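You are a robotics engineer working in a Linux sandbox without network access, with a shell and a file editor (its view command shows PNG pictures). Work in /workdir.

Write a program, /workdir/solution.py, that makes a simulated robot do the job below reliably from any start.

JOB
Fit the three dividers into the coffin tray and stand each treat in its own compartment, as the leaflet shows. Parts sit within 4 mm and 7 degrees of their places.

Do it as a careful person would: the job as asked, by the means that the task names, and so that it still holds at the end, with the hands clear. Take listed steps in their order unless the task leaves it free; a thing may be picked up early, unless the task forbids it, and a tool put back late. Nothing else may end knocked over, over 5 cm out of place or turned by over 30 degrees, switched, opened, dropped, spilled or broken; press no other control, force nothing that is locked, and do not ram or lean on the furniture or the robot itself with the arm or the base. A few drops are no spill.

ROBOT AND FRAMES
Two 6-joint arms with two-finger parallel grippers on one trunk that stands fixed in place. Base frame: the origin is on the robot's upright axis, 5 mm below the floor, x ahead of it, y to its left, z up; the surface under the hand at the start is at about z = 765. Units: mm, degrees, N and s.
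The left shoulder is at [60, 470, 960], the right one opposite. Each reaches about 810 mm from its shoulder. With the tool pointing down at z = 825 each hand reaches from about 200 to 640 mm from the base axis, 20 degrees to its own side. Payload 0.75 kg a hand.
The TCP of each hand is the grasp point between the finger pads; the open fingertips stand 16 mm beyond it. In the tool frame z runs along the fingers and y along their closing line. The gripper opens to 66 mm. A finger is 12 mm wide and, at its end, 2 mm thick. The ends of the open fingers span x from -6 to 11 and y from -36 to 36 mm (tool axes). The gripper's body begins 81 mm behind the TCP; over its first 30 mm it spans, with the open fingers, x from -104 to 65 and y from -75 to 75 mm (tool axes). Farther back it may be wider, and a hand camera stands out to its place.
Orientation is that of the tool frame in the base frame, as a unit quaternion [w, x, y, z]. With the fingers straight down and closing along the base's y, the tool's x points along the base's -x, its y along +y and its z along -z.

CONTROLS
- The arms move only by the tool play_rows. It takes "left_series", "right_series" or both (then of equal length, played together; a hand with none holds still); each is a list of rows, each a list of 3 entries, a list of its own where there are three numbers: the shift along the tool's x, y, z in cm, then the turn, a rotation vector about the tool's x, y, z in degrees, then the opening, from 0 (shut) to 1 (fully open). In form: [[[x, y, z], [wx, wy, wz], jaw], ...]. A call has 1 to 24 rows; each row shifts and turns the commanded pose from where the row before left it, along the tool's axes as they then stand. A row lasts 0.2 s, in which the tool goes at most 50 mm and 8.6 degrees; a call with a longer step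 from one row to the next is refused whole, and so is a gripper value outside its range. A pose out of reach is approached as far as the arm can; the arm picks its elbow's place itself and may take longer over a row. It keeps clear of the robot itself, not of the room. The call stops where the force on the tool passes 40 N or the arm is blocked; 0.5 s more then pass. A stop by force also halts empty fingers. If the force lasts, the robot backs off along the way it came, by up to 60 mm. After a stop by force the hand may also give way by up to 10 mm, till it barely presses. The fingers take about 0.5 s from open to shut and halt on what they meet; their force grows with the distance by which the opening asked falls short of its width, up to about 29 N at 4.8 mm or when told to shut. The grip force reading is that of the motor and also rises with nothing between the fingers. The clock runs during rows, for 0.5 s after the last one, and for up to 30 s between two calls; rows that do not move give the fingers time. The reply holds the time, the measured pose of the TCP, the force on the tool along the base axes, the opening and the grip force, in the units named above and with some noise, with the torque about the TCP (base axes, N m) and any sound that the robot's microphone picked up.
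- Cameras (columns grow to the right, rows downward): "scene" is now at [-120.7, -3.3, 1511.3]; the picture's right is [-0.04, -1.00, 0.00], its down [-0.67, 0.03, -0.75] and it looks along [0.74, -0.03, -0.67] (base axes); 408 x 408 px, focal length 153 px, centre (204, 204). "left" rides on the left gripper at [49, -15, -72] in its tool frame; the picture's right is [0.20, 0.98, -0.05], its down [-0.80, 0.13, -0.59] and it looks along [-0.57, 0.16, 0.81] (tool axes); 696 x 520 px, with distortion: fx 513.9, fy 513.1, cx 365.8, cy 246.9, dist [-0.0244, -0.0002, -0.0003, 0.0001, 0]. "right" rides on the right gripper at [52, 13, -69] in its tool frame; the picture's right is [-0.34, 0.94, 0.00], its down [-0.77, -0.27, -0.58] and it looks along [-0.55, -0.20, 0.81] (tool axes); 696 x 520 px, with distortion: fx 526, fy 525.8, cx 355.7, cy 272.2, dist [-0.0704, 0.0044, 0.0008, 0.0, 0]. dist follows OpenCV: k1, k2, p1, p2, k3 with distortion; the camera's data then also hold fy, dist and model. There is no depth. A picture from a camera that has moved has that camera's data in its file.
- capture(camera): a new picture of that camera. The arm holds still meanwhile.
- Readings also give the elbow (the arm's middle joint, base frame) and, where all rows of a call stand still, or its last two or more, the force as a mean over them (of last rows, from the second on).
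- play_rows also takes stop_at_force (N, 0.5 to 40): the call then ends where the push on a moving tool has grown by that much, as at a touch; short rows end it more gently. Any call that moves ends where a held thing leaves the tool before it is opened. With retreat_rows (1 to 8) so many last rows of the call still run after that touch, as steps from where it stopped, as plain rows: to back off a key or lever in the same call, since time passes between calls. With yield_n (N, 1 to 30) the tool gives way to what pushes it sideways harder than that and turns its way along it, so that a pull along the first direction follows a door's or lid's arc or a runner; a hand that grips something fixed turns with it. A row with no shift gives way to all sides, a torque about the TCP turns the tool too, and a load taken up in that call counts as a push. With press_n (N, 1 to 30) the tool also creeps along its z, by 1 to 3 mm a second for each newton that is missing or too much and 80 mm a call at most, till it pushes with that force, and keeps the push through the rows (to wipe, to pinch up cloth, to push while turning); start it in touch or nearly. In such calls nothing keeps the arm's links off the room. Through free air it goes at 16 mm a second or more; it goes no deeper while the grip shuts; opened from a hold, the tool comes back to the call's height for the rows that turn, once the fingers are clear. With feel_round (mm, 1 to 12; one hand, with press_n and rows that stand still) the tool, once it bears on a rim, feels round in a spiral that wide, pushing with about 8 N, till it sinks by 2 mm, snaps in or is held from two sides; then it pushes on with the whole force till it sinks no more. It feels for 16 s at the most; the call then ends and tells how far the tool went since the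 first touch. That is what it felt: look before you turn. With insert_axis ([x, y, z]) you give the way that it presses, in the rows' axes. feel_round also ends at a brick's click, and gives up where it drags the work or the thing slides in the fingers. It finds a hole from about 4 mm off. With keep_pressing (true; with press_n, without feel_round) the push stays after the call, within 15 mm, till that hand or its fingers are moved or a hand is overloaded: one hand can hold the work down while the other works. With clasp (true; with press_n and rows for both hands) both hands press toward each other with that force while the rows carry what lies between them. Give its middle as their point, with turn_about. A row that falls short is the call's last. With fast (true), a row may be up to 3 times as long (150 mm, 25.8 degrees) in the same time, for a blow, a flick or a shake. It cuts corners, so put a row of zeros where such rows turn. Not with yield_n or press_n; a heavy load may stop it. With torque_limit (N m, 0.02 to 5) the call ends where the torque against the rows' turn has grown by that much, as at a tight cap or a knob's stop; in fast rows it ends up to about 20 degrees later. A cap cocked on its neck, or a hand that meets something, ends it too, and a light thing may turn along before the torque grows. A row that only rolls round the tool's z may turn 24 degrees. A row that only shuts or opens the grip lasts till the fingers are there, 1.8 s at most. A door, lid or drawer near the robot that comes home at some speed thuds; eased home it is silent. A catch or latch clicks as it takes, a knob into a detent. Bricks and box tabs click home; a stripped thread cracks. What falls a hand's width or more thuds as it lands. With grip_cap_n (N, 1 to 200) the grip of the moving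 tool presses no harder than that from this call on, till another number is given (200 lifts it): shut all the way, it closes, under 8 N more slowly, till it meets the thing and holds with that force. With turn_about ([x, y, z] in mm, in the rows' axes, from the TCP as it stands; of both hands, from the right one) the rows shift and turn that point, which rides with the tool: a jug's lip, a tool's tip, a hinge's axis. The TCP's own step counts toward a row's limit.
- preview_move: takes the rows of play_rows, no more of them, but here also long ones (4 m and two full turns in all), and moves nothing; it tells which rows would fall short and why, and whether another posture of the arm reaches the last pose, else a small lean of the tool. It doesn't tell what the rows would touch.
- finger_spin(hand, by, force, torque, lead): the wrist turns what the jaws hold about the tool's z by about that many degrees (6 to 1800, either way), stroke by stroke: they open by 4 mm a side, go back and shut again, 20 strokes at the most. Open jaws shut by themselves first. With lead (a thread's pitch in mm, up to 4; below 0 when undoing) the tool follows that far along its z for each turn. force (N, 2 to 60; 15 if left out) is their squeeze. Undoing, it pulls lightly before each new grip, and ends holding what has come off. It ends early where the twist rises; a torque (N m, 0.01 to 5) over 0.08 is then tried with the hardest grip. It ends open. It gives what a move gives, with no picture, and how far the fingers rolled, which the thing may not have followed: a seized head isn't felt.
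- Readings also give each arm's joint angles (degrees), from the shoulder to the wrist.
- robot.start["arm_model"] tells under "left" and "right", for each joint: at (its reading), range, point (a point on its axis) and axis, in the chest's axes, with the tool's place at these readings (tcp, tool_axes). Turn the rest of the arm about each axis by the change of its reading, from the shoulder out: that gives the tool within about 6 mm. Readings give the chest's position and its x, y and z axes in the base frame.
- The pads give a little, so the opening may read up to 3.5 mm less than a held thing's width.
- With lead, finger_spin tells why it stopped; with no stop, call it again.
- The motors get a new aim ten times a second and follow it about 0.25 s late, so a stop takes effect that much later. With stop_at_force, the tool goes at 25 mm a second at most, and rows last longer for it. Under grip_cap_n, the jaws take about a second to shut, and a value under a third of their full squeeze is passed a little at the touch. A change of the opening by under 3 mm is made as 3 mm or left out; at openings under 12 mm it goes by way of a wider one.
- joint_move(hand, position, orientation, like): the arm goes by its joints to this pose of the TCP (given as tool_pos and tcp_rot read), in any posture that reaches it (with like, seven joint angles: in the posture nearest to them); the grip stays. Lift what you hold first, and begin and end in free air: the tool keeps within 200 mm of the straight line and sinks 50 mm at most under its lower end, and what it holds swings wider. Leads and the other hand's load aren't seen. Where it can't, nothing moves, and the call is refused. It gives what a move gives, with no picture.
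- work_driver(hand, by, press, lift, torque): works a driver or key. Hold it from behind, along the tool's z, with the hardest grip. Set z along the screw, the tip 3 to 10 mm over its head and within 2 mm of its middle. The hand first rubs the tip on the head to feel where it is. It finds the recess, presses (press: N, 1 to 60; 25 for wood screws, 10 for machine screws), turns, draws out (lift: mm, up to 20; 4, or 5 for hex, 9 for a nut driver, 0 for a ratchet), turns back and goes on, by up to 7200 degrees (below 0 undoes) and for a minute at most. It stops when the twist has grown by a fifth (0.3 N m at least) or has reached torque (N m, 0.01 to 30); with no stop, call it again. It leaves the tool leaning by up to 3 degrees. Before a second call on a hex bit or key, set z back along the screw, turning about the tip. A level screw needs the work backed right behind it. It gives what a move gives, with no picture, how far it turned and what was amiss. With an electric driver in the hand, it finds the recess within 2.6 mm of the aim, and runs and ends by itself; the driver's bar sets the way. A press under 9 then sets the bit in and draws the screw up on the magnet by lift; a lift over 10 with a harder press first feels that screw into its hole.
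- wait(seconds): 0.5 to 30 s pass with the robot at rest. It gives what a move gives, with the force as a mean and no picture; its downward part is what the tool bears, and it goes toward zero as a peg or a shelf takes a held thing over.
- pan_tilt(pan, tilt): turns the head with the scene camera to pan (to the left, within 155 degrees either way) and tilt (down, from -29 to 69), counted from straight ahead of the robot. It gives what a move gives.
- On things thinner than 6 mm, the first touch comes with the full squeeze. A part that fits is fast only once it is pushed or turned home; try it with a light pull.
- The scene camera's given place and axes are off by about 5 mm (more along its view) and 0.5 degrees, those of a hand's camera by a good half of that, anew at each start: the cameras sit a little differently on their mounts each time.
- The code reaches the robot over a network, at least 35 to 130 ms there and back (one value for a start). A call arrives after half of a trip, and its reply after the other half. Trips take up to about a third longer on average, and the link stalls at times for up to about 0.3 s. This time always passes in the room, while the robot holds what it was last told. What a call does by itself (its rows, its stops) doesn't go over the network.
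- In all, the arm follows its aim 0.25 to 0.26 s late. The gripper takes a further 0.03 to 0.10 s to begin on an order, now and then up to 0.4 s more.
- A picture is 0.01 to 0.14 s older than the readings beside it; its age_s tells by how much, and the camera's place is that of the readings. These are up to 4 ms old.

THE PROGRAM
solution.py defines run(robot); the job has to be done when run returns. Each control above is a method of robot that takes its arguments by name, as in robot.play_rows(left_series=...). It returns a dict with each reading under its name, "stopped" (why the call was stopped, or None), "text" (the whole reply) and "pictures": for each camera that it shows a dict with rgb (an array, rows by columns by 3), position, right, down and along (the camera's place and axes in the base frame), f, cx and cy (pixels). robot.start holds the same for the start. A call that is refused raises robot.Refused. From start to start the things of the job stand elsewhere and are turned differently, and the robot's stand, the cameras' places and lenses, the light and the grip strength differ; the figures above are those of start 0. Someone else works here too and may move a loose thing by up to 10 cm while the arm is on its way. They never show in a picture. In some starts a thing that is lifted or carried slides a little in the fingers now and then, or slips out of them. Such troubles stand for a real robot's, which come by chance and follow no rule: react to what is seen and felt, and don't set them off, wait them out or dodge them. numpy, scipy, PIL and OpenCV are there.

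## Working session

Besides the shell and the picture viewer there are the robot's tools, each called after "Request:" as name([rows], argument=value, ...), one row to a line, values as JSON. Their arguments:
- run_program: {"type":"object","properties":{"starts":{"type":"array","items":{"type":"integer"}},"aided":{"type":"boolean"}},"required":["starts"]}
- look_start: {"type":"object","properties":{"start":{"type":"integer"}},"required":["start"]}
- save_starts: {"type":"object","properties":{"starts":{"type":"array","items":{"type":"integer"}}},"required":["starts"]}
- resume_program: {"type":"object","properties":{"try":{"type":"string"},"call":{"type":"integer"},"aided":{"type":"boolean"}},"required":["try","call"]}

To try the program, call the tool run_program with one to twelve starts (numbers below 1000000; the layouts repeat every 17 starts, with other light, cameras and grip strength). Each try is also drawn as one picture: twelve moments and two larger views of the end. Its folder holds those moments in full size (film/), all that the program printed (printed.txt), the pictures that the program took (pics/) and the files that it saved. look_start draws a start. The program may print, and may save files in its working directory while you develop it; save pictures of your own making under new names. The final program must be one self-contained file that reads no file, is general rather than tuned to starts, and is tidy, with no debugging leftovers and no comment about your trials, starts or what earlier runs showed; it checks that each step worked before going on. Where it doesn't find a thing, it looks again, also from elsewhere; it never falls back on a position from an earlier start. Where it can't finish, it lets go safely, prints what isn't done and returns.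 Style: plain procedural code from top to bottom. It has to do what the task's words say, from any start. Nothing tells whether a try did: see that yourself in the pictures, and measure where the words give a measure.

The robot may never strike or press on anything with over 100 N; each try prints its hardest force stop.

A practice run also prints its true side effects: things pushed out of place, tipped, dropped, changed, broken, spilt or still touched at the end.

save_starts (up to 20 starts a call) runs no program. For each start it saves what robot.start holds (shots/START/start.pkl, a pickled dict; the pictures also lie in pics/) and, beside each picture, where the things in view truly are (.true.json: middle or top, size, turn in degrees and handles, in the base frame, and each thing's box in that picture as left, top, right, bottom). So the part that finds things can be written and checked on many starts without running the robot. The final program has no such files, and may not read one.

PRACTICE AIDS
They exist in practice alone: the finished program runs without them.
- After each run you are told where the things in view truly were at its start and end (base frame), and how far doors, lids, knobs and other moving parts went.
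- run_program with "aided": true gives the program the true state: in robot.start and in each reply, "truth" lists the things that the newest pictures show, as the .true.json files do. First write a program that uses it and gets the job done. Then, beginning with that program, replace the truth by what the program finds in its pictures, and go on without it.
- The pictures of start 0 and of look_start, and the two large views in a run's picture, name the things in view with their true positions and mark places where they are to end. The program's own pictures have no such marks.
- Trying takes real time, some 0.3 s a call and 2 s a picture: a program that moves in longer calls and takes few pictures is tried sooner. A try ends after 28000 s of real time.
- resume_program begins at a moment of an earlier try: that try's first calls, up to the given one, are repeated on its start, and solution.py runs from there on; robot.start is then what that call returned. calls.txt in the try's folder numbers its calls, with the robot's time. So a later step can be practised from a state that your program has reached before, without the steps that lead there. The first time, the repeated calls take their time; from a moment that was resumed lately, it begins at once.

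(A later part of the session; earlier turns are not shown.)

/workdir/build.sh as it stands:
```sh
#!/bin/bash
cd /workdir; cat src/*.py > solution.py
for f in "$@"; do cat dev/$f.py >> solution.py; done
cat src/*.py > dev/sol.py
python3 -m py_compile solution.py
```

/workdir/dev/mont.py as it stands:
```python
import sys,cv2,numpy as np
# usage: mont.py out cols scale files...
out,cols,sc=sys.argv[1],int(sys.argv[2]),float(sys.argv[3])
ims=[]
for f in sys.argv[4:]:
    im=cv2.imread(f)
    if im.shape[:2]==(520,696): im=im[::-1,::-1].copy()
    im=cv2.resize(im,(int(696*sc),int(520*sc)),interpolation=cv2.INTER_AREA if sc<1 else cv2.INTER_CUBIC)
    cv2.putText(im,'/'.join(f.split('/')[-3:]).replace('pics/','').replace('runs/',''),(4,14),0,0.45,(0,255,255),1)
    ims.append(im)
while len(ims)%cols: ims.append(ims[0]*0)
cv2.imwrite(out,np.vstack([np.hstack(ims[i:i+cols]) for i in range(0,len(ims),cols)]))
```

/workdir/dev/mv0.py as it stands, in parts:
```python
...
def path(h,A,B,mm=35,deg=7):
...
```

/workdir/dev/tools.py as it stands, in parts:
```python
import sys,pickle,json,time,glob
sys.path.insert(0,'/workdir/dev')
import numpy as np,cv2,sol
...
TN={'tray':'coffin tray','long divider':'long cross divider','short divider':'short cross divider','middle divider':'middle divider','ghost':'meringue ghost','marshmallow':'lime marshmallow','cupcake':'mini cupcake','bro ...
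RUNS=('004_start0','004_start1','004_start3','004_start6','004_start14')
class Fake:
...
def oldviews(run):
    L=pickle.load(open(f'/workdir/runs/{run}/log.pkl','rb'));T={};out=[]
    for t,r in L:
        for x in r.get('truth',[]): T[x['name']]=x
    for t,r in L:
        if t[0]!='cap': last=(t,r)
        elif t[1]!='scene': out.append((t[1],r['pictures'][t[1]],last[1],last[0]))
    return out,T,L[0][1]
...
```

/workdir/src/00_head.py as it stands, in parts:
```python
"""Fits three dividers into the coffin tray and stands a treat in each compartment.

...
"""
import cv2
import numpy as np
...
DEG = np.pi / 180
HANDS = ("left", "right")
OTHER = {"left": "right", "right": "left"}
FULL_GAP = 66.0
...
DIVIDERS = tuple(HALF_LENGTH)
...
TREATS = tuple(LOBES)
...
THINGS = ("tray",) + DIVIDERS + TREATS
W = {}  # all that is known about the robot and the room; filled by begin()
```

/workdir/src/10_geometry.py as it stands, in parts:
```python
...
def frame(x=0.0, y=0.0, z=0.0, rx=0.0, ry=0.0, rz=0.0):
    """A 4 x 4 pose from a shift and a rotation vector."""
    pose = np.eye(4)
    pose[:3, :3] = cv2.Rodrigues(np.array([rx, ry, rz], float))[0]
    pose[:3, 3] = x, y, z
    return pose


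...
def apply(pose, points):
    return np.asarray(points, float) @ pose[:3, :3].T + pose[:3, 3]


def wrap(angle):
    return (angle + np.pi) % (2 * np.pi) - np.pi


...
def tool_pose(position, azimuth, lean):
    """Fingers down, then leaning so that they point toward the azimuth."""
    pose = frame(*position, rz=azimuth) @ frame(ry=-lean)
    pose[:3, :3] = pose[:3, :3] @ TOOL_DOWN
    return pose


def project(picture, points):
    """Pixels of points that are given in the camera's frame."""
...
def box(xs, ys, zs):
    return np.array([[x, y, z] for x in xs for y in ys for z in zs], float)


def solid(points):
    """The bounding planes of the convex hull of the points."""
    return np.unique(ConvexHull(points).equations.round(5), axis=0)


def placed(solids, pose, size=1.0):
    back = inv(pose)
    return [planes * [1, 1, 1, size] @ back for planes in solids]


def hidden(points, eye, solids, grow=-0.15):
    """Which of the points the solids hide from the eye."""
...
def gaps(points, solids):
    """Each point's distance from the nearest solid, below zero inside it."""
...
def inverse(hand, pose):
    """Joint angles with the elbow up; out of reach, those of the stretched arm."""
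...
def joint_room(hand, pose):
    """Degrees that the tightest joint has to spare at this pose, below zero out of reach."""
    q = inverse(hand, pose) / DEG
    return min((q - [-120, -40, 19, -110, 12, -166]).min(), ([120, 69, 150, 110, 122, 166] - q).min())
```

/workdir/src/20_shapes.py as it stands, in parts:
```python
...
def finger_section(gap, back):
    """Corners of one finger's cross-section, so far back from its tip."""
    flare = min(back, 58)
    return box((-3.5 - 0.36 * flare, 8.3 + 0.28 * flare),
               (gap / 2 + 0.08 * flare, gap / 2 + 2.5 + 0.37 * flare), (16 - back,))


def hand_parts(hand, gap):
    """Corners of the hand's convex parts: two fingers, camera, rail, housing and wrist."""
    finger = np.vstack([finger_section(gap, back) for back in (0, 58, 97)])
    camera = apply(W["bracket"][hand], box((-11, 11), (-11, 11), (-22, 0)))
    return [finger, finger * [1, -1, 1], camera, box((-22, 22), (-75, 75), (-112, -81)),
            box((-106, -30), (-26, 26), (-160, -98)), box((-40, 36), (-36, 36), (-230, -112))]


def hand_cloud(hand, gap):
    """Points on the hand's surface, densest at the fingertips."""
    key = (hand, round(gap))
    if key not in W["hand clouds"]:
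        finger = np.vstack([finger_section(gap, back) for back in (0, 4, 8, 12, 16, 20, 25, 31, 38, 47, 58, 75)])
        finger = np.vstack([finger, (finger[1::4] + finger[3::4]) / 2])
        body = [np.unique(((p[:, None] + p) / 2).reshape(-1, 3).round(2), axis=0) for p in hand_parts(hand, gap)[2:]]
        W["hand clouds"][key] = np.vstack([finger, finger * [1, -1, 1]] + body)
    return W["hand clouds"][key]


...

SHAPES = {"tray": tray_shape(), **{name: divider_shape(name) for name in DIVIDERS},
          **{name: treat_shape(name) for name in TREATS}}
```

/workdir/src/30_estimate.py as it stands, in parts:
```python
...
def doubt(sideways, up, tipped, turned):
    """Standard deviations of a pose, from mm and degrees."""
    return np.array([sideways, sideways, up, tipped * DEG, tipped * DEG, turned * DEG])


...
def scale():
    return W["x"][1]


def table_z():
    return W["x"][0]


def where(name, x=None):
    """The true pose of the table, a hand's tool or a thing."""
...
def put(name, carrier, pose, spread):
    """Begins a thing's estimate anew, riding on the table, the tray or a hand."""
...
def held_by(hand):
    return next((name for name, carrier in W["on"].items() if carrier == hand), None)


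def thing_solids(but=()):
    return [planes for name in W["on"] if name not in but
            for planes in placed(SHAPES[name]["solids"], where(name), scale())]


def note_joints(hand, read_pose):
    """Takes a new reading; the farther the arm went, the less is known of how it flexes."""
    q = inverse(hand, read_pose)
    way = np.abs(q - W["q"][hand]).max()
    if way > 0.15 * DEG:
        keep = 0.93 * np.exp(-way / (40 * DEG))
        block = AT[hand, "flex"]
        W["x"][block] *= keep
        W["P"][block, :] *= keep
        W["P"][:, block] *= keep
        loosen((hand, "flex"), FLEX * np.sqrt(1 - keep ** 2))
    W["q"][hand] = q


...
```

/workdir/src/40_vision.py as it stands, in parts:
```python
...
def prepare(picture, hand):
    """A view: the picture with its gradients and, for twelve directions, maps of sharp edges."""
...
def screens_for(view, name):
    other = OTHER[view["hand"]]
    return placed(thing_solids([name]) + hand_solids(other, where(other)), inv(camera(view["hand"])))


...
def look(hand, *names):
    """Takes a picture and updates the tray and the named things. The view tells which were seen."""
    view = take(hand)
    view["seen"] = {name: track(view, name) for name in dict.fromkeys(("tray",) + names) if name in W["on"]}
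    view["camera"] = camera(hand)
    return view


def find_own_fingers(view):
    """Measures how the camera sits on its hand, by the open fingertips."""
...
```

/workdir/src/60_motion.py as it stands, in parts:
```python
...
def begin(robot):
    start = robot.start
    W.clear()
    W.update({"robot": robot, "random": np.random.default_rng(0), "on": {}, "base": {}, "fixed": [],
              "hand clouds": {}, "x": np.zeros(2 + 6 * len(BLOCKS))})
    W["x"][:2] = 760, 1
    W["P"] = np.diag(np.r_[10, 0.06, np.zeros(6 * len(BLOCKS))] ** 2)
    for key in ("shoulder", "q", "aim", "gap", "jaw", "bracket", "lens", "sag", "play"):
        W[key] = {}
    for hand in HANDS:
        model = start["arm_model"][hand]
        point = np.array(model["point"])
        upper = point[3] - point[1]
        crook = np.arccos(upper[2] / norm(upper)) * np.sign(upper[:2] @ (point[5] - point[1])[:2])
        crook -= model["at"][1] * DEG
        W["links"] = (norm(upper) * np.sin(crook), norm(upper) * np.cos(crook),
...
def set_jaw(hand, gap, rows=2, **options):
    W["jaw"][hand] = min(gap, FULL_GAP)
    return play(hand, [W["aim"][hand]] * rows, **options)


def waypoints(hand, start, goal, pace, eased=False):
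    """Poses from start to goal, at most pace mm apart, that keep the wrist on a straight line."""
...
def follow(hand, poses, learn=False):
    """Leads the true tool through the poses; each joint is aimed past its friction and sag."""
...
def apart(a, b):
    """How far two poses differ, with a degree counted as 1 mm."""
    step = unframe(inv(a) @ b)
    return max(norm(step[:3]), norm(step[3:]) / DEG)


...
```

View /workdir/v/a.png

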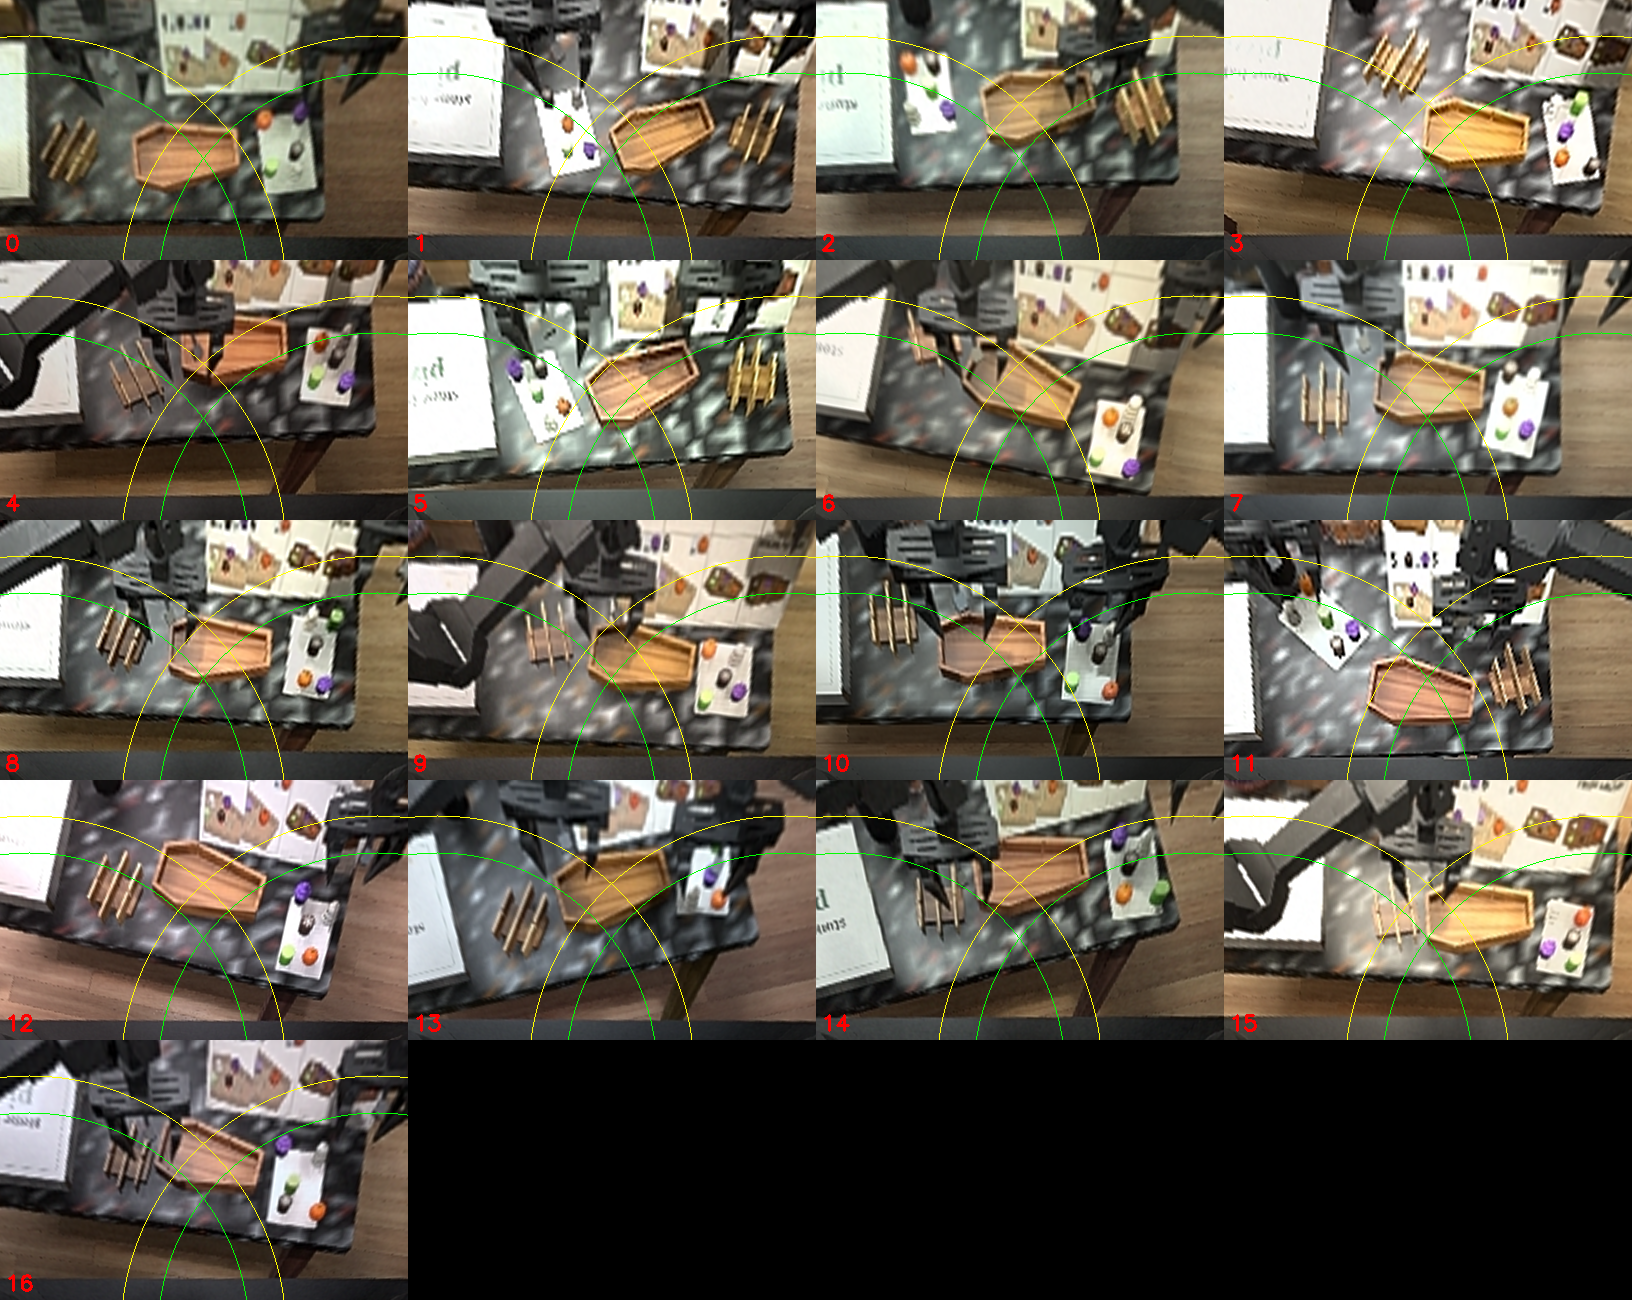

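```bash
cd /workdir && python3 - <<'E'
import re
p='src/20_shapes.py';s=open(p).read()
a=s.index('def hand_cloud');b=s.index('SHAPES = {')
s=s[:a]+'''def hand_shape(hand, gap):
    """The hand's solids, and points on its surface that are densest at the fingertips."""
    key = (hand, round(gap))
    if key not in W["hand shapes"]:
        parts = hand_parts(hand, gap)
        finger = np.vstack([finger_section(gap, back) for back in (0, 4, 8, 12, 16, 20, 25, 31, 38, 47, 58, 75)])
        finger = np.vstack([finger, (finger[1::4] + finger[3::4]) / 2])
        body = [np.unique(((p[:, None] + p) / 2).reshape(-1, 3).round(2), axis=0) for p in parts[2:]]
        W["hand shapes"][key] = [solid(p) for p in parts], np.vstack([finger, finger * [1, -1, 1]] + body)
    return W["hand shapes"][key]


def hand_solids(hand):
    return placed(hand_shape(hand, W["gap"][hand])[0], where(hand))


'''+s[b:]
open(p,'w').write(s)
p='src/40_vision.py';s=open(p).read()
s=s.replace('hand_solids(other, where(other))','hand_solids(other)');open(p,'w').write(s)
p='src/60_motion.py';s=open(p).read()
s=s.replace('"fixed": [],\n              "hand clouds": {}, ','\n              "hand shapes": {}, ').replace('"base": {}, \n','"base": {},\n');open(p,'w').write(s)
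p='src/30_estimate.py';s=open(p).read()
s=s.replace('''def note_joints''','''def cloud(name):
    return apply(where(name), SHAPES[name]["cloud"] * scale())


def note_joints''');open(p,'w').write(s)
E
cat > src/65_travel.py <<'E'


# ---------------------------------------------------------------- keeping clear

def surroundings(hand=None, but=()):
    """Solids and surface points of the table and the things; for a hand, the other hand as well."""
    but = tuple(but) + ((held_by(hand),) if hand else ())
    solids = thing_solids(but) + [np.array([[0, 0, 1, -table_z()]])]
    points = [cloud(name) for name in W["on"] if name not in but] + [np.zeros((1, 3))]
    if hand:
        other = OTHER[hand]
        solids += [planes - [0, 0, 0, 12] for planes in hand_solids(other)]
        points.append(apply(where(other), hand_shape(other, W["gap"][other])[1][::2]))
    return solids, np.vstack(points)


def clearance(hand, pose, gap, around):
    solids, points = hand_shape(hand, gap)
    return min(gaps(apply(pose, points), around[0]).min(), gaps(apply(inv(pose), around[1]), solids).min())


def overreach(hand, pose):
    """How far the hand stands out behind the things of the job, where the leaflet and the like are."""
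    x, y, z = apply(pose, hand_shape(hand, FULL_GAP)[1]).T
    return max(0, (x - np.interp(y, *W["skyline"]) - 0.2 * (z - table_z())).max())


def note_skyline():
    """Keeps, for each y, the x up to which the room above the table is known to be free."""
    points = np.vstack([cloud(name) for name in W["on"]])
    y, x = W["skyline"]
    behind = points[:, 0] - 0.6 * np.maximum(np.abs(y[:, None] - points[:, 1]) - 20, 0)
    W["skyline"] = y, np.maximum(x, behind.max(1).clip(where("tray")[0, 3]) + 15)


def bearing(hand, point):
    out = point[:2] - W["shoulder"][hand][:2]
    return np.arctan2(out[1], out[0])


def raised(hand, pose, level):
    """The pose lifted to that level, and drawn toward the shoulder if it is then out of reach."""
    pose = frame(z=max(0, level - pose[2, 3])) @ pose
    for _ in range(30):
        if inverse(hand, pose)[2] > 20 * DEG:
            break
        way = bearing(hand, pose[:3, 3])
        pose = frame(-2 * np.cos(way), -2 * np.sin(way)) @ pose
    return pose


def travel(hand, goal):
    """Goes up, across and down to the goal, only as high as hand and load need to pass."""
    start, load, around = where(hand), held_by(hand), surroundings(hand)
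    carried = apply(inv(start), cloud(load)) if load else np.zeros((1, 3))

    def free(pose):
        return min(clearance(hand, pose, W["jaw"][hand] or W["gap"][hand], around),
                   gaps(apply(pose, carried), around[0]).min()) > 15

    lowest = min(start[2, 3], goal[2, 3])
    if len(W["on"]) < len(THINGS) and norm(goal[:2, 3] - start[:2, 3]) > 15:
        lowest = max(lowest, table_z() + 115)
    for level in np.arange(lowest, max(lowest, table_z() + 150) + 11, 10):
        up, over = raised(hand, start, level), raised(hand, goal, level)
        if all(free(pose) for pose in [up] + waypoints(hand, up, over, 15)):
            break
    else:
        if apart(where(OTHER[hand]), parking(OTHER[hand])) > 40 and not held_by(OTHER[hand]):
            return park(OTHER[hand]) and travel(hand, goal)
    legs = [(a, b) for a, b in ((start, up), (up, over), (over, goal)) if apart(a, b) > 0.5]
    poses = [pose for a, b in legs for pose in waypoints(hand, a, b, 24 if load else 36, eased=True)]
    return follow(hand, poses or [goal])


def parking(hand):
    return tool_pose(W["shoulder"][hand] + [210, 0, 40], 0, 0)


def park(hand):
    """Takes the hand straight up and then home, out of the way of the other."""
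    start, goal = where(hand), parking(hand)
    if apart(start, goal) < 40:
        return True
    up = raised(hand, start, table_z() + 125)
    return follow(hand, waypoints(hand, start, up, 30, eased=True) + waypoints(hand, up, goal, 40, eased=True))


# ---------------------------------------------------------------- choosing views

def viewpoint(hand, point, distance, azimuth, lean):
    """The tool pose from which the camera sees the point just past the fingertips."""
    eye = W["bracket"][hand][:3, 3]
    sight = np.array([9, 0, 16]) - eye
    pose = tool_pose((0, 0, 0), azimuth, lean)
    pose[:3, 3] = point - pose[:3, :3] @ (eye + distance * sight / norm(sight))
    return pose


def best_view(hand, points, but=(), azimuth=None, lean=10 * DEG):
    """The safe pose that shows the points best, near the wished azimuth and lean, and its cost."""
    centre = (points.min(0) + points.max(0)) / 2
    around = surroundings(hand)
    screens = thing_solids(but) + hand_solids(OTHER[hand])
    natural = bearing(hand, centre)
    size = np.array(W["lens"][hand]["rgb"].shape[1::-1])
    best = None, np.inf
    for turn, tip, distance in product(np.arange(-120, 121, 15) * DEG, np.arange(-20, 41, 10) * DEG,
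                                       (140, 175, 215, 260, 320, 400)):
        cost = distance / 120 + 0.4 * turn ** 2 + 2 * (tip - lean) ** 2
        if azimuth is not None:
            cost += 3 * wrap(natural + turn - azimuth) ** 2
        pose = viewpoint(hand, centre, distance, natural + turn, tip)
        if cost > best[1] or joint_room(hand, pose) < 6:
            continue
        if len(W["on"]) < len(THINGS) and pose[2, 3] < table_z() + 110:
            continue
        eye = pose @ W["bracket"][hand]
        framed = (np.abs(project(W["lens"][hand], apply(inv(eye), points)) - size / 2) < size / 2 - 25).all(1)
        fingers = placed(hand_shape(hand, FULL_GAP)[0][:2], pose)
        cost += 6 * np.mean(~framed | hidden(points, eye[:3, 3], screens + fingers, -1))
        cost += (overreach(hand, pose) / 15) ** 2
        if cost < best[1] and clearance(hand, pose, FULL_GAP, around) > 25:
            best = pose, cost
    return best


def go_and_look(hand, points, *names, **wishes):
    """Takes the open hand to a good view of the points and looks. None if there is no such view."""
    pose = best_view(hand, points, names, **wishes)[0]
    if pose is None:
        return None
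    travel(hand, pose)
    set_jaw(hand, FULL_GAP)
    return look(hand, *names)
E
sed -i 's/^import cv2$/from itertools import product\n\nimport cv2/' src/00_head.py
python3 - <<'E'
p='/workdir/src/60_motion.py';s=open(p).read()
s=s.replace('''    W["x"][:2] = 760, 1
''','''    W["x"][:2] = 760, 1
    W["skyline"] = np.arange(-800.0, 801, 10), np.zeros(161)
''');open(p,'w').write(s)
E
cat > dev/hooks.py <<'E'


# ================= dev hooks
import pickle, time, copy, traceback
np.set_printoptions(precision=1, suppress=True, linewidth=200)
TN={'tray':'coffin tray','long divider':'long cross divider','short divider':'short cross divider','middle divider':'middle divider','ghost':'meringue ghost','marshmallow':'lime marshmallow','cupcake':'mini cupcake','brownie':'cobweb brownie','pumpkin':'pumpkin cake'}
LOG=[];TRUTH={}
def truepose(t): return frame(*t['centre'][:2],t['foot_top_z'][0],rz=t['yaw']*DEG)
def snap():
    return copy.deepcopy({k:v for k,v in W.items() if k not in('robot','lens','hand shapes','bare','map','views')})
class Spy:
    def __init__(s,r):
        s.r=r;s.start=r.start;s.Refused=r.Refused;s.n=0
        for x in r.start.get('truth',[]): TRUTH[x['name']]=x
    def __getattr__(s,k):
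        def f(**a):
            s.n+=1
            w=snap() if k=='capture' else None
            r=getattr(s.r,k)(**a)
            for x in r.get('truth',[]) or []: TRUTH[x['name']]=x
            rr=dict(r);rr['pictures']={c:{q:v for q,v in p.items() if q!='rgb'} for c,p in (r.get('pictures') or {}).items()}
            LOG.append((s.n,k,a,rr,w))
            if r.get('stopped') or 'out of reach' in r.get('text',''): print('#%d STOP'%s.n,r.get('stopped'),'|',r['text'][:160].replace('\n',' '))
            return r
        return f
def say(*a): print('#%d'%W['robot'].n,*a)
def wrapped(main):
    def go(robot):
        t=time.process_time();spy=Spy(robot)
        try: main(spy)
        except Exception: print(traceback.format_exc())
        pickle.dump((dict(robot.start),LOG,snap(),W.get('bare')),open('log.pkl','wb'))
        print('cpu',round(time.process_time()-t),'calls',spy.n)
    return go
def from_truth(names):
    t=TRUTH['coffin tray']
    for n in names:
        if n=='tray': put('tray','table',frame(z=table_z()-t['foot_top_z'][0])@truepose(t),doubt(10,0,0,4))
        else: put(n,'table',where('tray')@inv(truepose(t))@truepose(TRUTH[TN[n]]),doubt(4,1.5,.3,0 if n in TREATS else 2))
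E
cat > dev/gather.py <<'E'
def gather(robot):
    begin(robot)
    ok=[find_own_fingers(prepare(robot.start['pictures'][h],h)) for h in HANDS]
    if not all(ok): print('fingers',ok)
    for h in HANDS: park(h)
    robot.pan_tilt(pan=0,tilt=50)
    robot.capture(camera='scene')
    from_truth(['tray']);note_skyline()
    for h in HANDS:
        v=go_and_look(h,cloud('tray'),'tray')
        if not v['seen']['tray']: say('tray missed')
        for group in (DIVIDERS,TREATS):
            c=np.mean([TRUTH[TN[n]]['centre'] for n in group],0)
            if (c[1]>where('tray')[1,3])!=(h=='left'): continue
            pts=c+box((-80,0,80),(-70,0,70),(0,))
            for turn in (0,-40,40):
                go_and_look(h,pts,azimuth=bearing(h,c)+turn*DEG)
        park(h)
run=wrapped(gather)
E
./build.sh hooks gather && cat > /tmp/c.py <<'E'
import sys;sys.path.insert(0,'/workdir/dev')
from tools import *
V,T,start=oldviews('004_start14');begin(Fake(start));print(W['links'])
put('tray','table',truepose(T['coffin tray']),doubt(10,0,0,5));note_skyline()
for h in HANDS: W['q'][h]=inverse(h,parking(h));print(W['q'][h]/DEG)
for h in HANDS:
    t=time.time();p,c=best_view(h,cloud('tray'),['tray']);print(p[:3,3],c,inverse(h,p)/DEG,time.time()-t)
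E
python3 /tmp/c.py
```

```text
(np.float64(59.53253019348515), np.float64(300.0214289826008), np.float64(300.01556626281905), np.float64(199.7500688360332))
[  0.   -27.38 127.76   0.    79.62   0.  ]
[  0.   -27.38 127.76   0.    79.62   0.  ]
[419.85  35.39 960.14] 3.134316063232398 [-53.18  30.52  67.22   8.82  64.11 -26.37] 0.0693209171295166
[ 445.37 -127.36  954.44] 2.92741951150826 [ 39.42  20.4   84.73   7.    55.89 -20.11] 0.0570986270904541
```

Request:
run_program(starts=[0,1,2,3,4,5,6,7,8], aided=true)

```text
start 0: the program ran to its end; ended at 52 s after 30 calls; force stops 0; side effects: none; picture: runs/007_start0/film.png
truly, at the start (base frame, mm): coffin tray middle [409.0, 60.0, 782.0], turned -84.0 degrees; long cross divider middle [399.0, 330.0, 786.0], turned 151.0 degrees; short cross divider middle [440.0, 403.0, 786.0], turned 151.0 degrees; middle divider middle [420.0, 366.0, 786.0], turned 151.0 degrees; meringue ghost middle [365.0, -226.0, 798.0], turned -66.0 degrees; lime marshmallow middle [371.0, -160.0, 791.0], turned -81.0 degrees; mini cupcake middle [508.0, -235.0, 797.0], turned 86.0 degrees; cobweb brownie middle [416.0, -225.0, 788.0], turned -94.0 degrees; pumpkin cake middle [494.0, -142.0, 793.0], turned 84.0 degrees; white serving slab middle [425.0, -205.0, 769.0], turned -83.0 degrees; divider holder middle [420.0, 366.0, 772.0], turned -119.0 degrees; sweets board leaflet middle [681.0, -83.0, 892.0], turned -89.0 degrees
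truly, at the end (base frame, mm): coffin tray middle [409.0, 60.0, 782.0], turned -84.0 degrees; long cross divider middle [399.0, 330.0, 786.0], turned 151.0 degrees; short cross divider middle [440.0, 403.0, 786.0], turned 151.0 degrees; middle divider middle [420.0, 366.0, 786.0], turned 151.0 degrees; meringue ghost middle [365.0, -226.0, 798.0], turned -66.0 degrees; lime marshmallow middle [371.0, -160.0, 791.0], turned -81.0 degrees; mini cupcake middle [508.0, -235.0, 797.0], turned 86.0 degrees; cobweb brownie middle [416.0, -225.0, 788.0], turned -94.0 degrees; pumpkin cake middle [494.0, -142.0, 793.0], turned 84.0 degrees; divider holder middle [420.0, 366.0, 772.0], turned -119.0 degrees; pizza box lid middle [491.0, 657.0, 804.0], turned to -0.0 degrees (shut 0.0, open 125.0); pizza box middle [474.0, 656.0, 785.0], turned 92.0 degrees; white serving slab middle [425.0, -205.0, 769.0], turned -83.0 degrees; flask cap middle [708.0, 391.0, 986.0], turned 79.0 degrees
truly, parts that move: pizza box lid turns from 0 (shut) to 125 (open) degrees: -0 at the start, -0 to -0 on the way, -0 at the end
cpu 2 calls 30

start 1: the program ran to its end; ended at 54 s after 31 calls; force stops 0; side effects: none; picture: runs/007_start1/film.png
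truly, at the start (base frame, mm): coffin tray middle [468.0, -138.0, 774.0], turned -69.0 degrees; long cross divider middle [469.0, -422.0, 778.0], turned 160.0 degrees; short cross divider middle [485.0, -343.0, 778.0], turned 160.0 degrees; middle divider middle [471.0, -380.0, 778.0], turned 160.0 degrees; meringue ghost middle [553.0, 84.0, 790.0], turned -81.0 degrees; lime marshmallow middle [424.0, 108.0, 784.0], turned 169.0 degrees; mini cupcake middle [420.0, 50.0, 789.0], turned -84.0 degrees; cobweb brownie middle [554.0, 158.0, 781.0], turned -71.0 degrees; pumpkin cake middle [488.0, 108.0, 786.0], turned 17.0 degrees; white serving slab middle [481.0, 110.0, 762.0], turned -77.0 degrees; divider holder middle [471.0, -380.0, 765.0], turned -110.0 degrees; sweets board leaflet middle [730.0, -299.0, 891.0], turned -94.0 degrees
truly, at the end (base frame, mm): coffin tray middle [468.0, -138.0, 774.0], turned -69.0 degrees; long cross divider middle [469.0, -422.0, 778.0], turned 160.0 degrees; short cross divider middle [485.0, -343.0, 778.0], turned 160.0 degrees; middle divider middle [471.0, -380.0, 778.0], turned 160.0 degrees; meringue ghost middle [553.0, 84.0, 790.0], turned -81.0 degrees; lime marshmallow middle [424.0, 108.0, 784.0], turned 169.0 degrees; mini cupcake middle [420.0, 50.0, 789.0], turned -84.0 degrees; cobweb brownie middle [554.0, 158.0, 781.0], turned -71.0 degrees; pumpkin cake middle [488.0, 108.0, 786.0], turned 17.0 degrees; divider holder middle [471.0, -380.0, 765.0], turned -110.0 degrees; pizza box lid middle [598.0, 453.0, 796.0], turned to -0.0 degrees (shut 0.0, open 125.0); pizza box middle [582.0, 454.0, 778.0], turned 87.0 degrees
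truly, parts that move: pizza box lid turns from 0 (shut) to 125 (open) degrees: -0 at the start, -0 to -0 on the way, -0 at the end
cpu 2 calls 31

start 2: the program ran to its end; ended at 53 s after 30 calls; force stops 0; side effects: none; picture: runs/007_start2/film.png
truly, at the start (base frame, mm): coffin tray middle [547.0, -45.0, 769.0], turned -79.0 degrees; long cross divider middle [524.0, -280.0, 774.0], turned -160.0 degrees; short cross divider middle [554.0, -365.0, 774.0], turned 20.0 degrees; middle divider middle [539.0, -322.0, 774.0], turned 20.0 degrees; meringue ghost middle [521.0, 283.0, 787.0], turned -30.0 degrees; lime marshmallow middle [585.0, 235.0, 779.0], turned 96.0 degrees; mini cupcake middle [527.0, 189.0, 785.0], turned -8.0 degrees; cobweb brownie middle [653.0, 230.0, 776.0], turned 27.0 degrees; pumpkin cake middle [650.0, 292.0, 781.0], turned -51.0 degrees; divider holder middle [539.0, -322.0, 759.0], turned 110.0 degrees; sweets board leaflet middle [788.0, -201.0, 876.0], turned -89.0 degrees; pizza box lid middle [594.0, 538.0, 792.0], turned to -0.0 degrees (shut 0.0, open 125.0); pizza box middle [576.0, 537.0, 773.0], turned 92.0 degrees
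truly, at the end (base frame, mm): coffin tray middle [547.0, -45.0, 769.0], turned -79.0 degrees; long cross divider middle [524.0, -280.0, 774.0], turned -160.0 degrees; short cross divider middle [554.0, -365.0, 774.0], turned 20.0 degrees; middle divider middle [539.0, -322.0, 774.0], turned 20.0 degrees; meringue ghost middle [521.0, 283.0, 787.0], turned -30.0 degrees; lime marshmallow middle [585.0, 235.0, 779.0], turned 96.0 degrees; mini cupcake middle [527.0, 189.0, 785.0], turned -8.0 degrees; cobweb brownie middle [653.0, 230.0, 776.0], turned 27.0 degrees; pumpkin cake middle [650.0, 292.0, 781.0], turned -51.0 degrees; divider holder middle [539.0, -322.0, 759.0], turned 110.0 degrees; pizza box lid middle [594.0, 538.0, 792.0], turned to -0.0 degrees (shut 0.0, open 125.0); pizza box middle [576.0, 537.0, 773.0], turned 92.0 degrees
truly, parts that move: pizza box lid turns from 0 (shut) to 125 (open) degrees: -0 at the start, -0 to -0 on the way, -0 at the end; straw box flap turns from 0 (shut) to 88 (open) degrees: 0 at the start, 0 to 0 on the way, 0 at the end
cpu 2 calls 30

start 3: the program ran to its end; ended at 49 s after 30 calls; force stops 0; side effects: none; picture: runs/007_start3/film.png
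truly, at the start (base frame, mm): coffin tray middle [460.0, -126.0, 780.0], turned -95.0 degrees; long cross divider middle [624.0, 35.0, 784.0], turned 150.0 degrees; short cross divider middle [663.0, 133.0, 778.0], turned 149.0 degrees; middle divider middle [645.0, 71.0, 784.0], turned 150.0 degrees; meringue ghost middle [530.0, -330.0, 796.0], turned -145.0 degrees; lime marshmallow middle [535.0, -393.0, 789.0], turned -179.0 degrees; mini cupcake middle [462.0, -359.0, 795.0], turned 137.0 degrees; cobweb brownie middle [376.0, -429.0, 786.0], turned 123.0 degrees; pumpkin cake middle [399.0, -350.0, 791.0], turned -114.0 degrees; white serving slab middle [459.0, -385.0, 767.0], turned -82.0 degrees; pizza box lid middle [664.0, 449.0, 801.0], turned to -0.0 degrees (shut 0.0, open 125.0); pizza box middle [647.0, 451.0, 783.0], turned 82.0 degrees; sweets board leaflet middle [714.0, -315.0, 893.0], turned -96.0 degrees
truly, at the end (base frame, mm): coffin tray middle [460.0, -126.0, 780.0], turned -95.0 degrees; long cross divider middle [624.0, 35.0, 784.0], turned 150.0 degrees; short cross divider middle [663.0, 133.0, 778.0], turned 149.0 degrees; middle divider middle [645.0, 71.0, 784.0], turned 150.0 degrees; meringue ghost middle [530.0, -330.0, 796.0], turned -145.0 degrees; lime marshmallow middle [535.0, -393.0, 789.0], turned -179.0 degrees; mini cupcake middle [462.0, -359.0, 795.0], turned 137.0 degrees; cobweb brownie middle [376.0, -429.0, 786.0], turned 123.0 degrees; pumpkin cake middle [399.0, -350.0, 791.0], turned -114.0 degrees; white serving slab middle [459.0, -385.0, 767.0], turned -82.0 degrees; pizza box lid middle [664.0, 449.0, 801.0], turned to -0.0 degrees (shut 0.0, open 125.0); pizza box middle [647.0, 451.0, 783.0],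 turned 82.0 degrees
truly, parts that move: pizza box lid turns from 0 (shut) to 125 (open) degrees: -0 at the start, -0 to -0 on the way, -0 at the end
cpu 2 calls 30

start 4: the program ran to its end; ended at 15 s after 7 calls; force stops 0; side effects: none; picture: runs/007_start4/film.png
truly, at the start (base frame, mm): coffin tray middle [580.0, -84.0, 780.0], turned -88.0 degrees; long cross divider middle [516.0, 130.0, 784.0], turned -155.0 degrees; middle divider middle [498.0, 168.0, 784.0], turned -155.0 degrees; meringue ghost middle [596.0, -371.0, 796.0], turned -37.0 degrees; lime marshmallow middle [494.0, -293.0, 789.0], turned 174.0 degrees; mini cupcake middle [480.0, -370.0, 795.0], turned 83.0 degrees; cobweb brownie middle [547.0, -349.0, 786.0], turned 157.0 degrees; pumpkin cake middle [586.0, -310.0, 791.0], turned 149.0 degrees; divider holder middle [498.0, 168.0, 770.0], turned -65.0 degrees; white serving slab middle [540.0, -338.0, 767.0], turned -98.0 degrees
truly, at the end (base frame, mm): coffin tray middle [580.0, -84.0, 780.0], turned -88.0 degrees; long cross divider middle [516.0, 130.0, 784.0], turned -155.0 degrees; middle divider middle [498.0, 168.0, 784.0], turned -155.0 degrees; meringue ghost middle [596.0, -371.0, 796.0], turned -37.0 degrees; lime marshmallow middle [494.0, -293.0, 789.0], turned 174.0 degrees; mini cupcake middle [480.0, -370.0, 795.0], turned 83.0 degrees; cobweb brownie middle [547.0, -349.0, 786.0], turned 157.0 degrees; pumpkin cake middle [586.0, -310.0, 791.0], turned 149.0 degrees; divider holder middle [498.0, 168.0, 770.0], turned -65.0 degrees; white serving slab middle [540.0, -338.0, 767.0], turned -98.0 degrees
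truly, parts that move: pizza box lid turns from 0 (shut) to 125 (open) degrees: -0 at the start, -0 to -0 on the way, -0 at the end
Traceback (most recent call last):
  File "solution.py", line 931, in go
    try: main(spy)
         ~~~~^^^^^
  File "solution.py", line 953, in gather
    c=np.mean([TRUTH[TN[n]]['centre'] for n in group],0)
               ~~~~~^^^^^^^
KeyError: 'short cross divider'

cpu 1 calls 7

start 5: the program ran to its end; ended at 55 s after 30 calls; force stops 0; side effects: none; picture: runs/007_start5/film.png
truly, at the start (base frame, mm): coffin tray middle [480.0, -70.0, 769.0], turned -67.0 degrees; long cross divider middle [490.0, -314.0, 773.0], turned -5.0 degrees; short cross divider middle [482.0, -399.0, 773.0], turned -5.0 degrees; middle divider middle [486.0, -357.0, 773.0], turned -5.0 degrees; meringue ghost middle [374.0, 165.0, 786.0], turned -102.0 degrees; lime marshmallow middle [452.0, 199.0, 779.0], turned -50.0 degrees; mini cupcake middle [506.0, 254.0, 784.0], turned 149.0 degrees; cobweb brownie middle [516.0, 192.0, 776.0], turned -31.0 degrees; pumpkin cake middle [415.0, 131.0, 781.0], turned -110.0 degrees; divider holder middle [486.0, -357.0, 759.0], turned 85.0 degrees; sweets board leaflet middle [727.0, -218.0, 895.0], turned -85.0 degrees; white serving slab middle [457.0, 183.0, 756.0], turned 113.0 degrees
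truly, at the end (base frame, mm): coffin tray middle [480.0, -70.0, 769.0], turned -67.0 degrees; long cross divider middle [490.0, -314.0, 773.0], turned -5.0 degrees; short cross divider middle [482.0, -399.0, 773.0], turned -5.0 degrees; middle divider middle [486.0, -357.0, 773.0], turned -5.0 degrees; meringue ghost middle [374.0, 165.0, 786.0], turned -102.0 degrees; lime marshmallow middle [452.0, 199.0, 779.0], turned -50.0 degrees; mini cupcake middle [506.0, 254.0, 784.0], turned 149.0 degrees; cobweb brownie middle [516.0, 192.0, 776.0], turned -31.0 degrees; pumpkin cake middle [415.0, 131.0, 781.0], turned -110.0 degrees; pizza box lid middle [486.0, 507.0, 790.0], turned to -0.0 degrees (shut 0.0, open 125.0); pizza box middle [470.0, 505.0, 771.0], turned 96.0 degrees; divider holder middle [486.0, -357.0, 759.0], turned 85.0 degrees; white serving slab middle [457.0, 183.0, 756.0], turned 113.0 degrees
truly, parts that move: pizza box lid turns from 0 (shut) to 125 (open) degrees: -0 at the start, -0 to -0 on the way, -0 at the end; straw box flap turns from 0 (shut) to 88 (open) degrees: 0 at the start, 0 to 0 on the way, 0 at the end
cpu 2 calls 30

start 6: the program ran to its end; ended at 54 s after 30 calls; force stops 0; side effects: none; picture: runs/007_start6/film.png
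truly, at the start (base frame, mm): coffin tray middle [498.0, -13.0, 771.0], turned -114.0 degrees; long cross divider middle [637.0, 171.0, 776.0], turned -166.0 degrees; short cross divider middle [616.0, 260.0, 776.0], turned -166.0 degrees; middle divider middle [627.0, 215.0, 776.0], turned -166.0 degrees; meringue ghost middle [433.0, -304.0, 788.0], turned 114.0 degrees; lime marshmallow middle [303.0, -208.0, 781.0], turned -155.0 degrees; mini cupcake middle [272.0, -294.0, 787.0], turned 63.0 degrees; cobweb brownie middle [368.0, -282.0, 778.0], turned 34.0 degrees; pumpkin cake middle [409.0, -246.0, 783.0], turned -82.0 degrees; white serving slab middle [363.0, -265.0, 757.0], turned -101.0 degrees; sweets board leaflet middle [683.0, -226.0, 893.0], turned -101.0 degrees; divider holder middle [627.0, 215.0, 761.0], turned -76.0 degrees
truly, at the end (base frame, mm): coffin tray middle [498.0, -13.0, 771.0], turned -114.0 degrees; long cross divider middle [637.0, 171.0, 776.0], turned -166.0 degrees; short cross divider middle [616.0, 260.0, 776.0], turned -166.0 degrees; middle divider middle [627.0, 215.0, 776.0], turned -166.0 degrees; meringue ghost middle [433.0, -304.0, 788.0], turned 114.0 degrees; lime marshmallow middle [303.0, -208.0, 781.0], turned -155.0 degrees; mini cupcake middle [272.0, -294.0, 787.0], turned 63.0 degrees; cobweb brownie middle [368.0, -282.0, 778.0], turned 34.0 degrees; pumpkin cake middle [409.0, -246.0, 783.0], turned -82.0 degrees; white serving slab middle [363.0, -265.0, 757.0], turned -101.0 degrees; pizza box lid middle [650.0, 537.0, 792.0], turned to -0.0 degrees (shut 0.0, open 125.0); pizza box middle [634.0, 540.0, 773.0], turned 80.0 degrees
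truly, parts that move: pizza box lid turns from 0 (shut) to 125 (open) degrees: -0 at the start, -0 to -0 on the way, -0 at the end; straw box flap turns from 0 (shut) to 88 (open) degrees: 0 at the start, 0 to 0 on the way, 0 at the end
cpu 2 calls 30

start 7: the program ran to its end; ended at 53 s after 30 calls; force stops 0; side effects: none; picture: runs/007_start7/film.png
truly, at the start (base frame, mm): coffin tray middle [486.0, 1.0, 771.0], turned -94.0 degrees; long cross divider middle [448.0, 235.0, 776.0], turned 179.0 degrees; short cross divider middle [449.0, 323.0, 776.0], turned 179.0 degrees; middle divider middle [448.0, 279.0, 776.0], turned 179.0 degrees; meringue ghost middle [505.0, -267.0, 788.0], turned -63.0 degrees; lime marshmallow middle [375.0, -191.0, 781.0], turned 73.0 degrees; mini cupcake middle [374.0, -253.0, 787.0], turned 88.0 degrees; cobweb brownie middle [528.0, -209.0, 778.0], turned 90.0 degrees; pumpkin cake middle [437.0, -212.0, 783.0], turned -159.0 degrees; white serving slab middle [432.0, -231.0, 758.0], turned -103.0 degrees; divider holder middle [448.0, 279.0, 761.0], turned -91.0 degrees; sweets board leaflet middle [712.0, -137.0, 879.0], turned -90.0 degrees
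truly, at the end (base frame, mm): coffin tray middle [486.0, 1.0, 771.0], turned -94.0 degrees; long cross divider middle [448.0, 235.0, 776.0], turned 179.0 degrees; short cross divider middle [449.0, 323.0, 776.0], turned 179.0 degrees; middle divider middle [448.0, 279.0, 776.0], turned 179.0 degrees; meringue ghost middle [505.0, -267.0, 788.0], turned -63.0 degrees; lime marshmallow middle [375.0, -191.0, 781.0], turned 73.0 degrees; mini cupcake middle [374.0, -253.0, 787.0], turned 88.0 degrees; cobweb brownie middle [528.0, -209.0, 778.0], turned 90.0 degrees; pumpkin cake middle [437.0, -212.0, 783.0], turned -159.0 degrees; divider holder middle [448.0, 279.0, 761.0], turned -91.0 degrees; pizza box lid middle [532.0, 606.0, 792.0], turned to -0.0 degrees (shut 0.0, open 125.0); pizza box middle [516.0, 605.0, 774.0], turned 91.0 degrees; white serving slab middle [432.0, -231.0, 758.0], turned -103.0 degrees
truly, parts that move: pizza box lid turns from 0 (shut) to 125 (open) degrees: -0 at the start, -0 to -0 on the way, -0 at the end
cpu 2 calls 30

start 8: the program ran to its end; ended at 53 s after 30 calls; force stops 0; side effects: none; picture: runs/007_start8/film.png
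truly, at the start (base frame, mm): coffin tray middle [471.0, -39.0, 771.0], turned -92.0 degrees; long cross divider middle [489.0, 179.0, 775.0], turned 159.0 degrees; short cross divider middle [519.0, 256.0, 775.0], turned 159.0 degrees; middle divider middle [504.0, 218.0, 775.0], turned 159.0 degrees; meringue ghost middle [547.0, -279.0, 788.0], turned 39.0 degrees; lime marshmallow middle [541.0, -339.0, 781.0], turned 174.0 degrees; mini cupcake middle [374.0, -311.0, 786.0], turned -104.0 degrees; cobweb brownie middle [478.0, -289.0, 778.0], turned -70.0 degrees; pumpkin cake middle [393.0, -263.0, 783.0], turned 177.0 degrees; divider holder middle [504.0, 218.0, 762.0], turned -111.0 degrees; white serving slab middle [466.0, -285.0, 759.0], turned -97.0 degrees
truly, at the end (base frame, mm): coffin tray middle [471.0, -39.0, 771.0], turned -92.0 degrees; long cross divider middle [489.0, 179.0, 775.0], turned 159.0 degrees; short cross divider middle [519.0, 256.0, 775.0], turned 159.0 degrees; middle divider middle [504.0, 218.0, 775.0], turned 159.0 degrees; meringue ghost middle [547.0, -279.0, 788.0], turned 39.0 degrees; lime marshmallow middle [541.0, -339.0, 781.0], turned 174.0 degrees; mini cupcake middle [374.0, -311.0, 786.0], turned -104.0 degrees; cobweb brownie middle [478.0, -289.0, 778.0], turned -70.0 degrees; pumpkin cake middle [393.0, -263.0, 783.0], turned 177.0 degrees; white serving slab middle [466.0, -285.0, 759.0], turned -97.0 degrees; pizza box lid middle [579.0, 545.0, 791.0], turned to -0.0 degrees (shut 0.0, open 125.0); pizza box middle [564.0, 546.0, 773.0], turned 88.0 degrees; divider holder middle [504.0, 218.0, 762.0], turned -111.0 degrees
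truly, parts that move: pizza box lid turns from 0 (shut) to 125 (open) degrees: -0 at the start, -0 to -0 on the way, -0 at the end; straw box flap turns from 0 (shut) to 88 (open) degrees: 0 at the start, 0 to 0 on the way, 0 at the end
cpu 2 calls 30
```

```bash
cd /workdir && sed -i "s/for n in group\],0)/for n in group if TN[n] in TRUTH],0)/" dev/gather.py && ./build.sh hooks gather && python3 dev/mont.py v/a.png 4 0.6 $(ls runs/007_start3/pics/*png | grep -v 000_ | grep -v scene)
```

```text
(no output)
```

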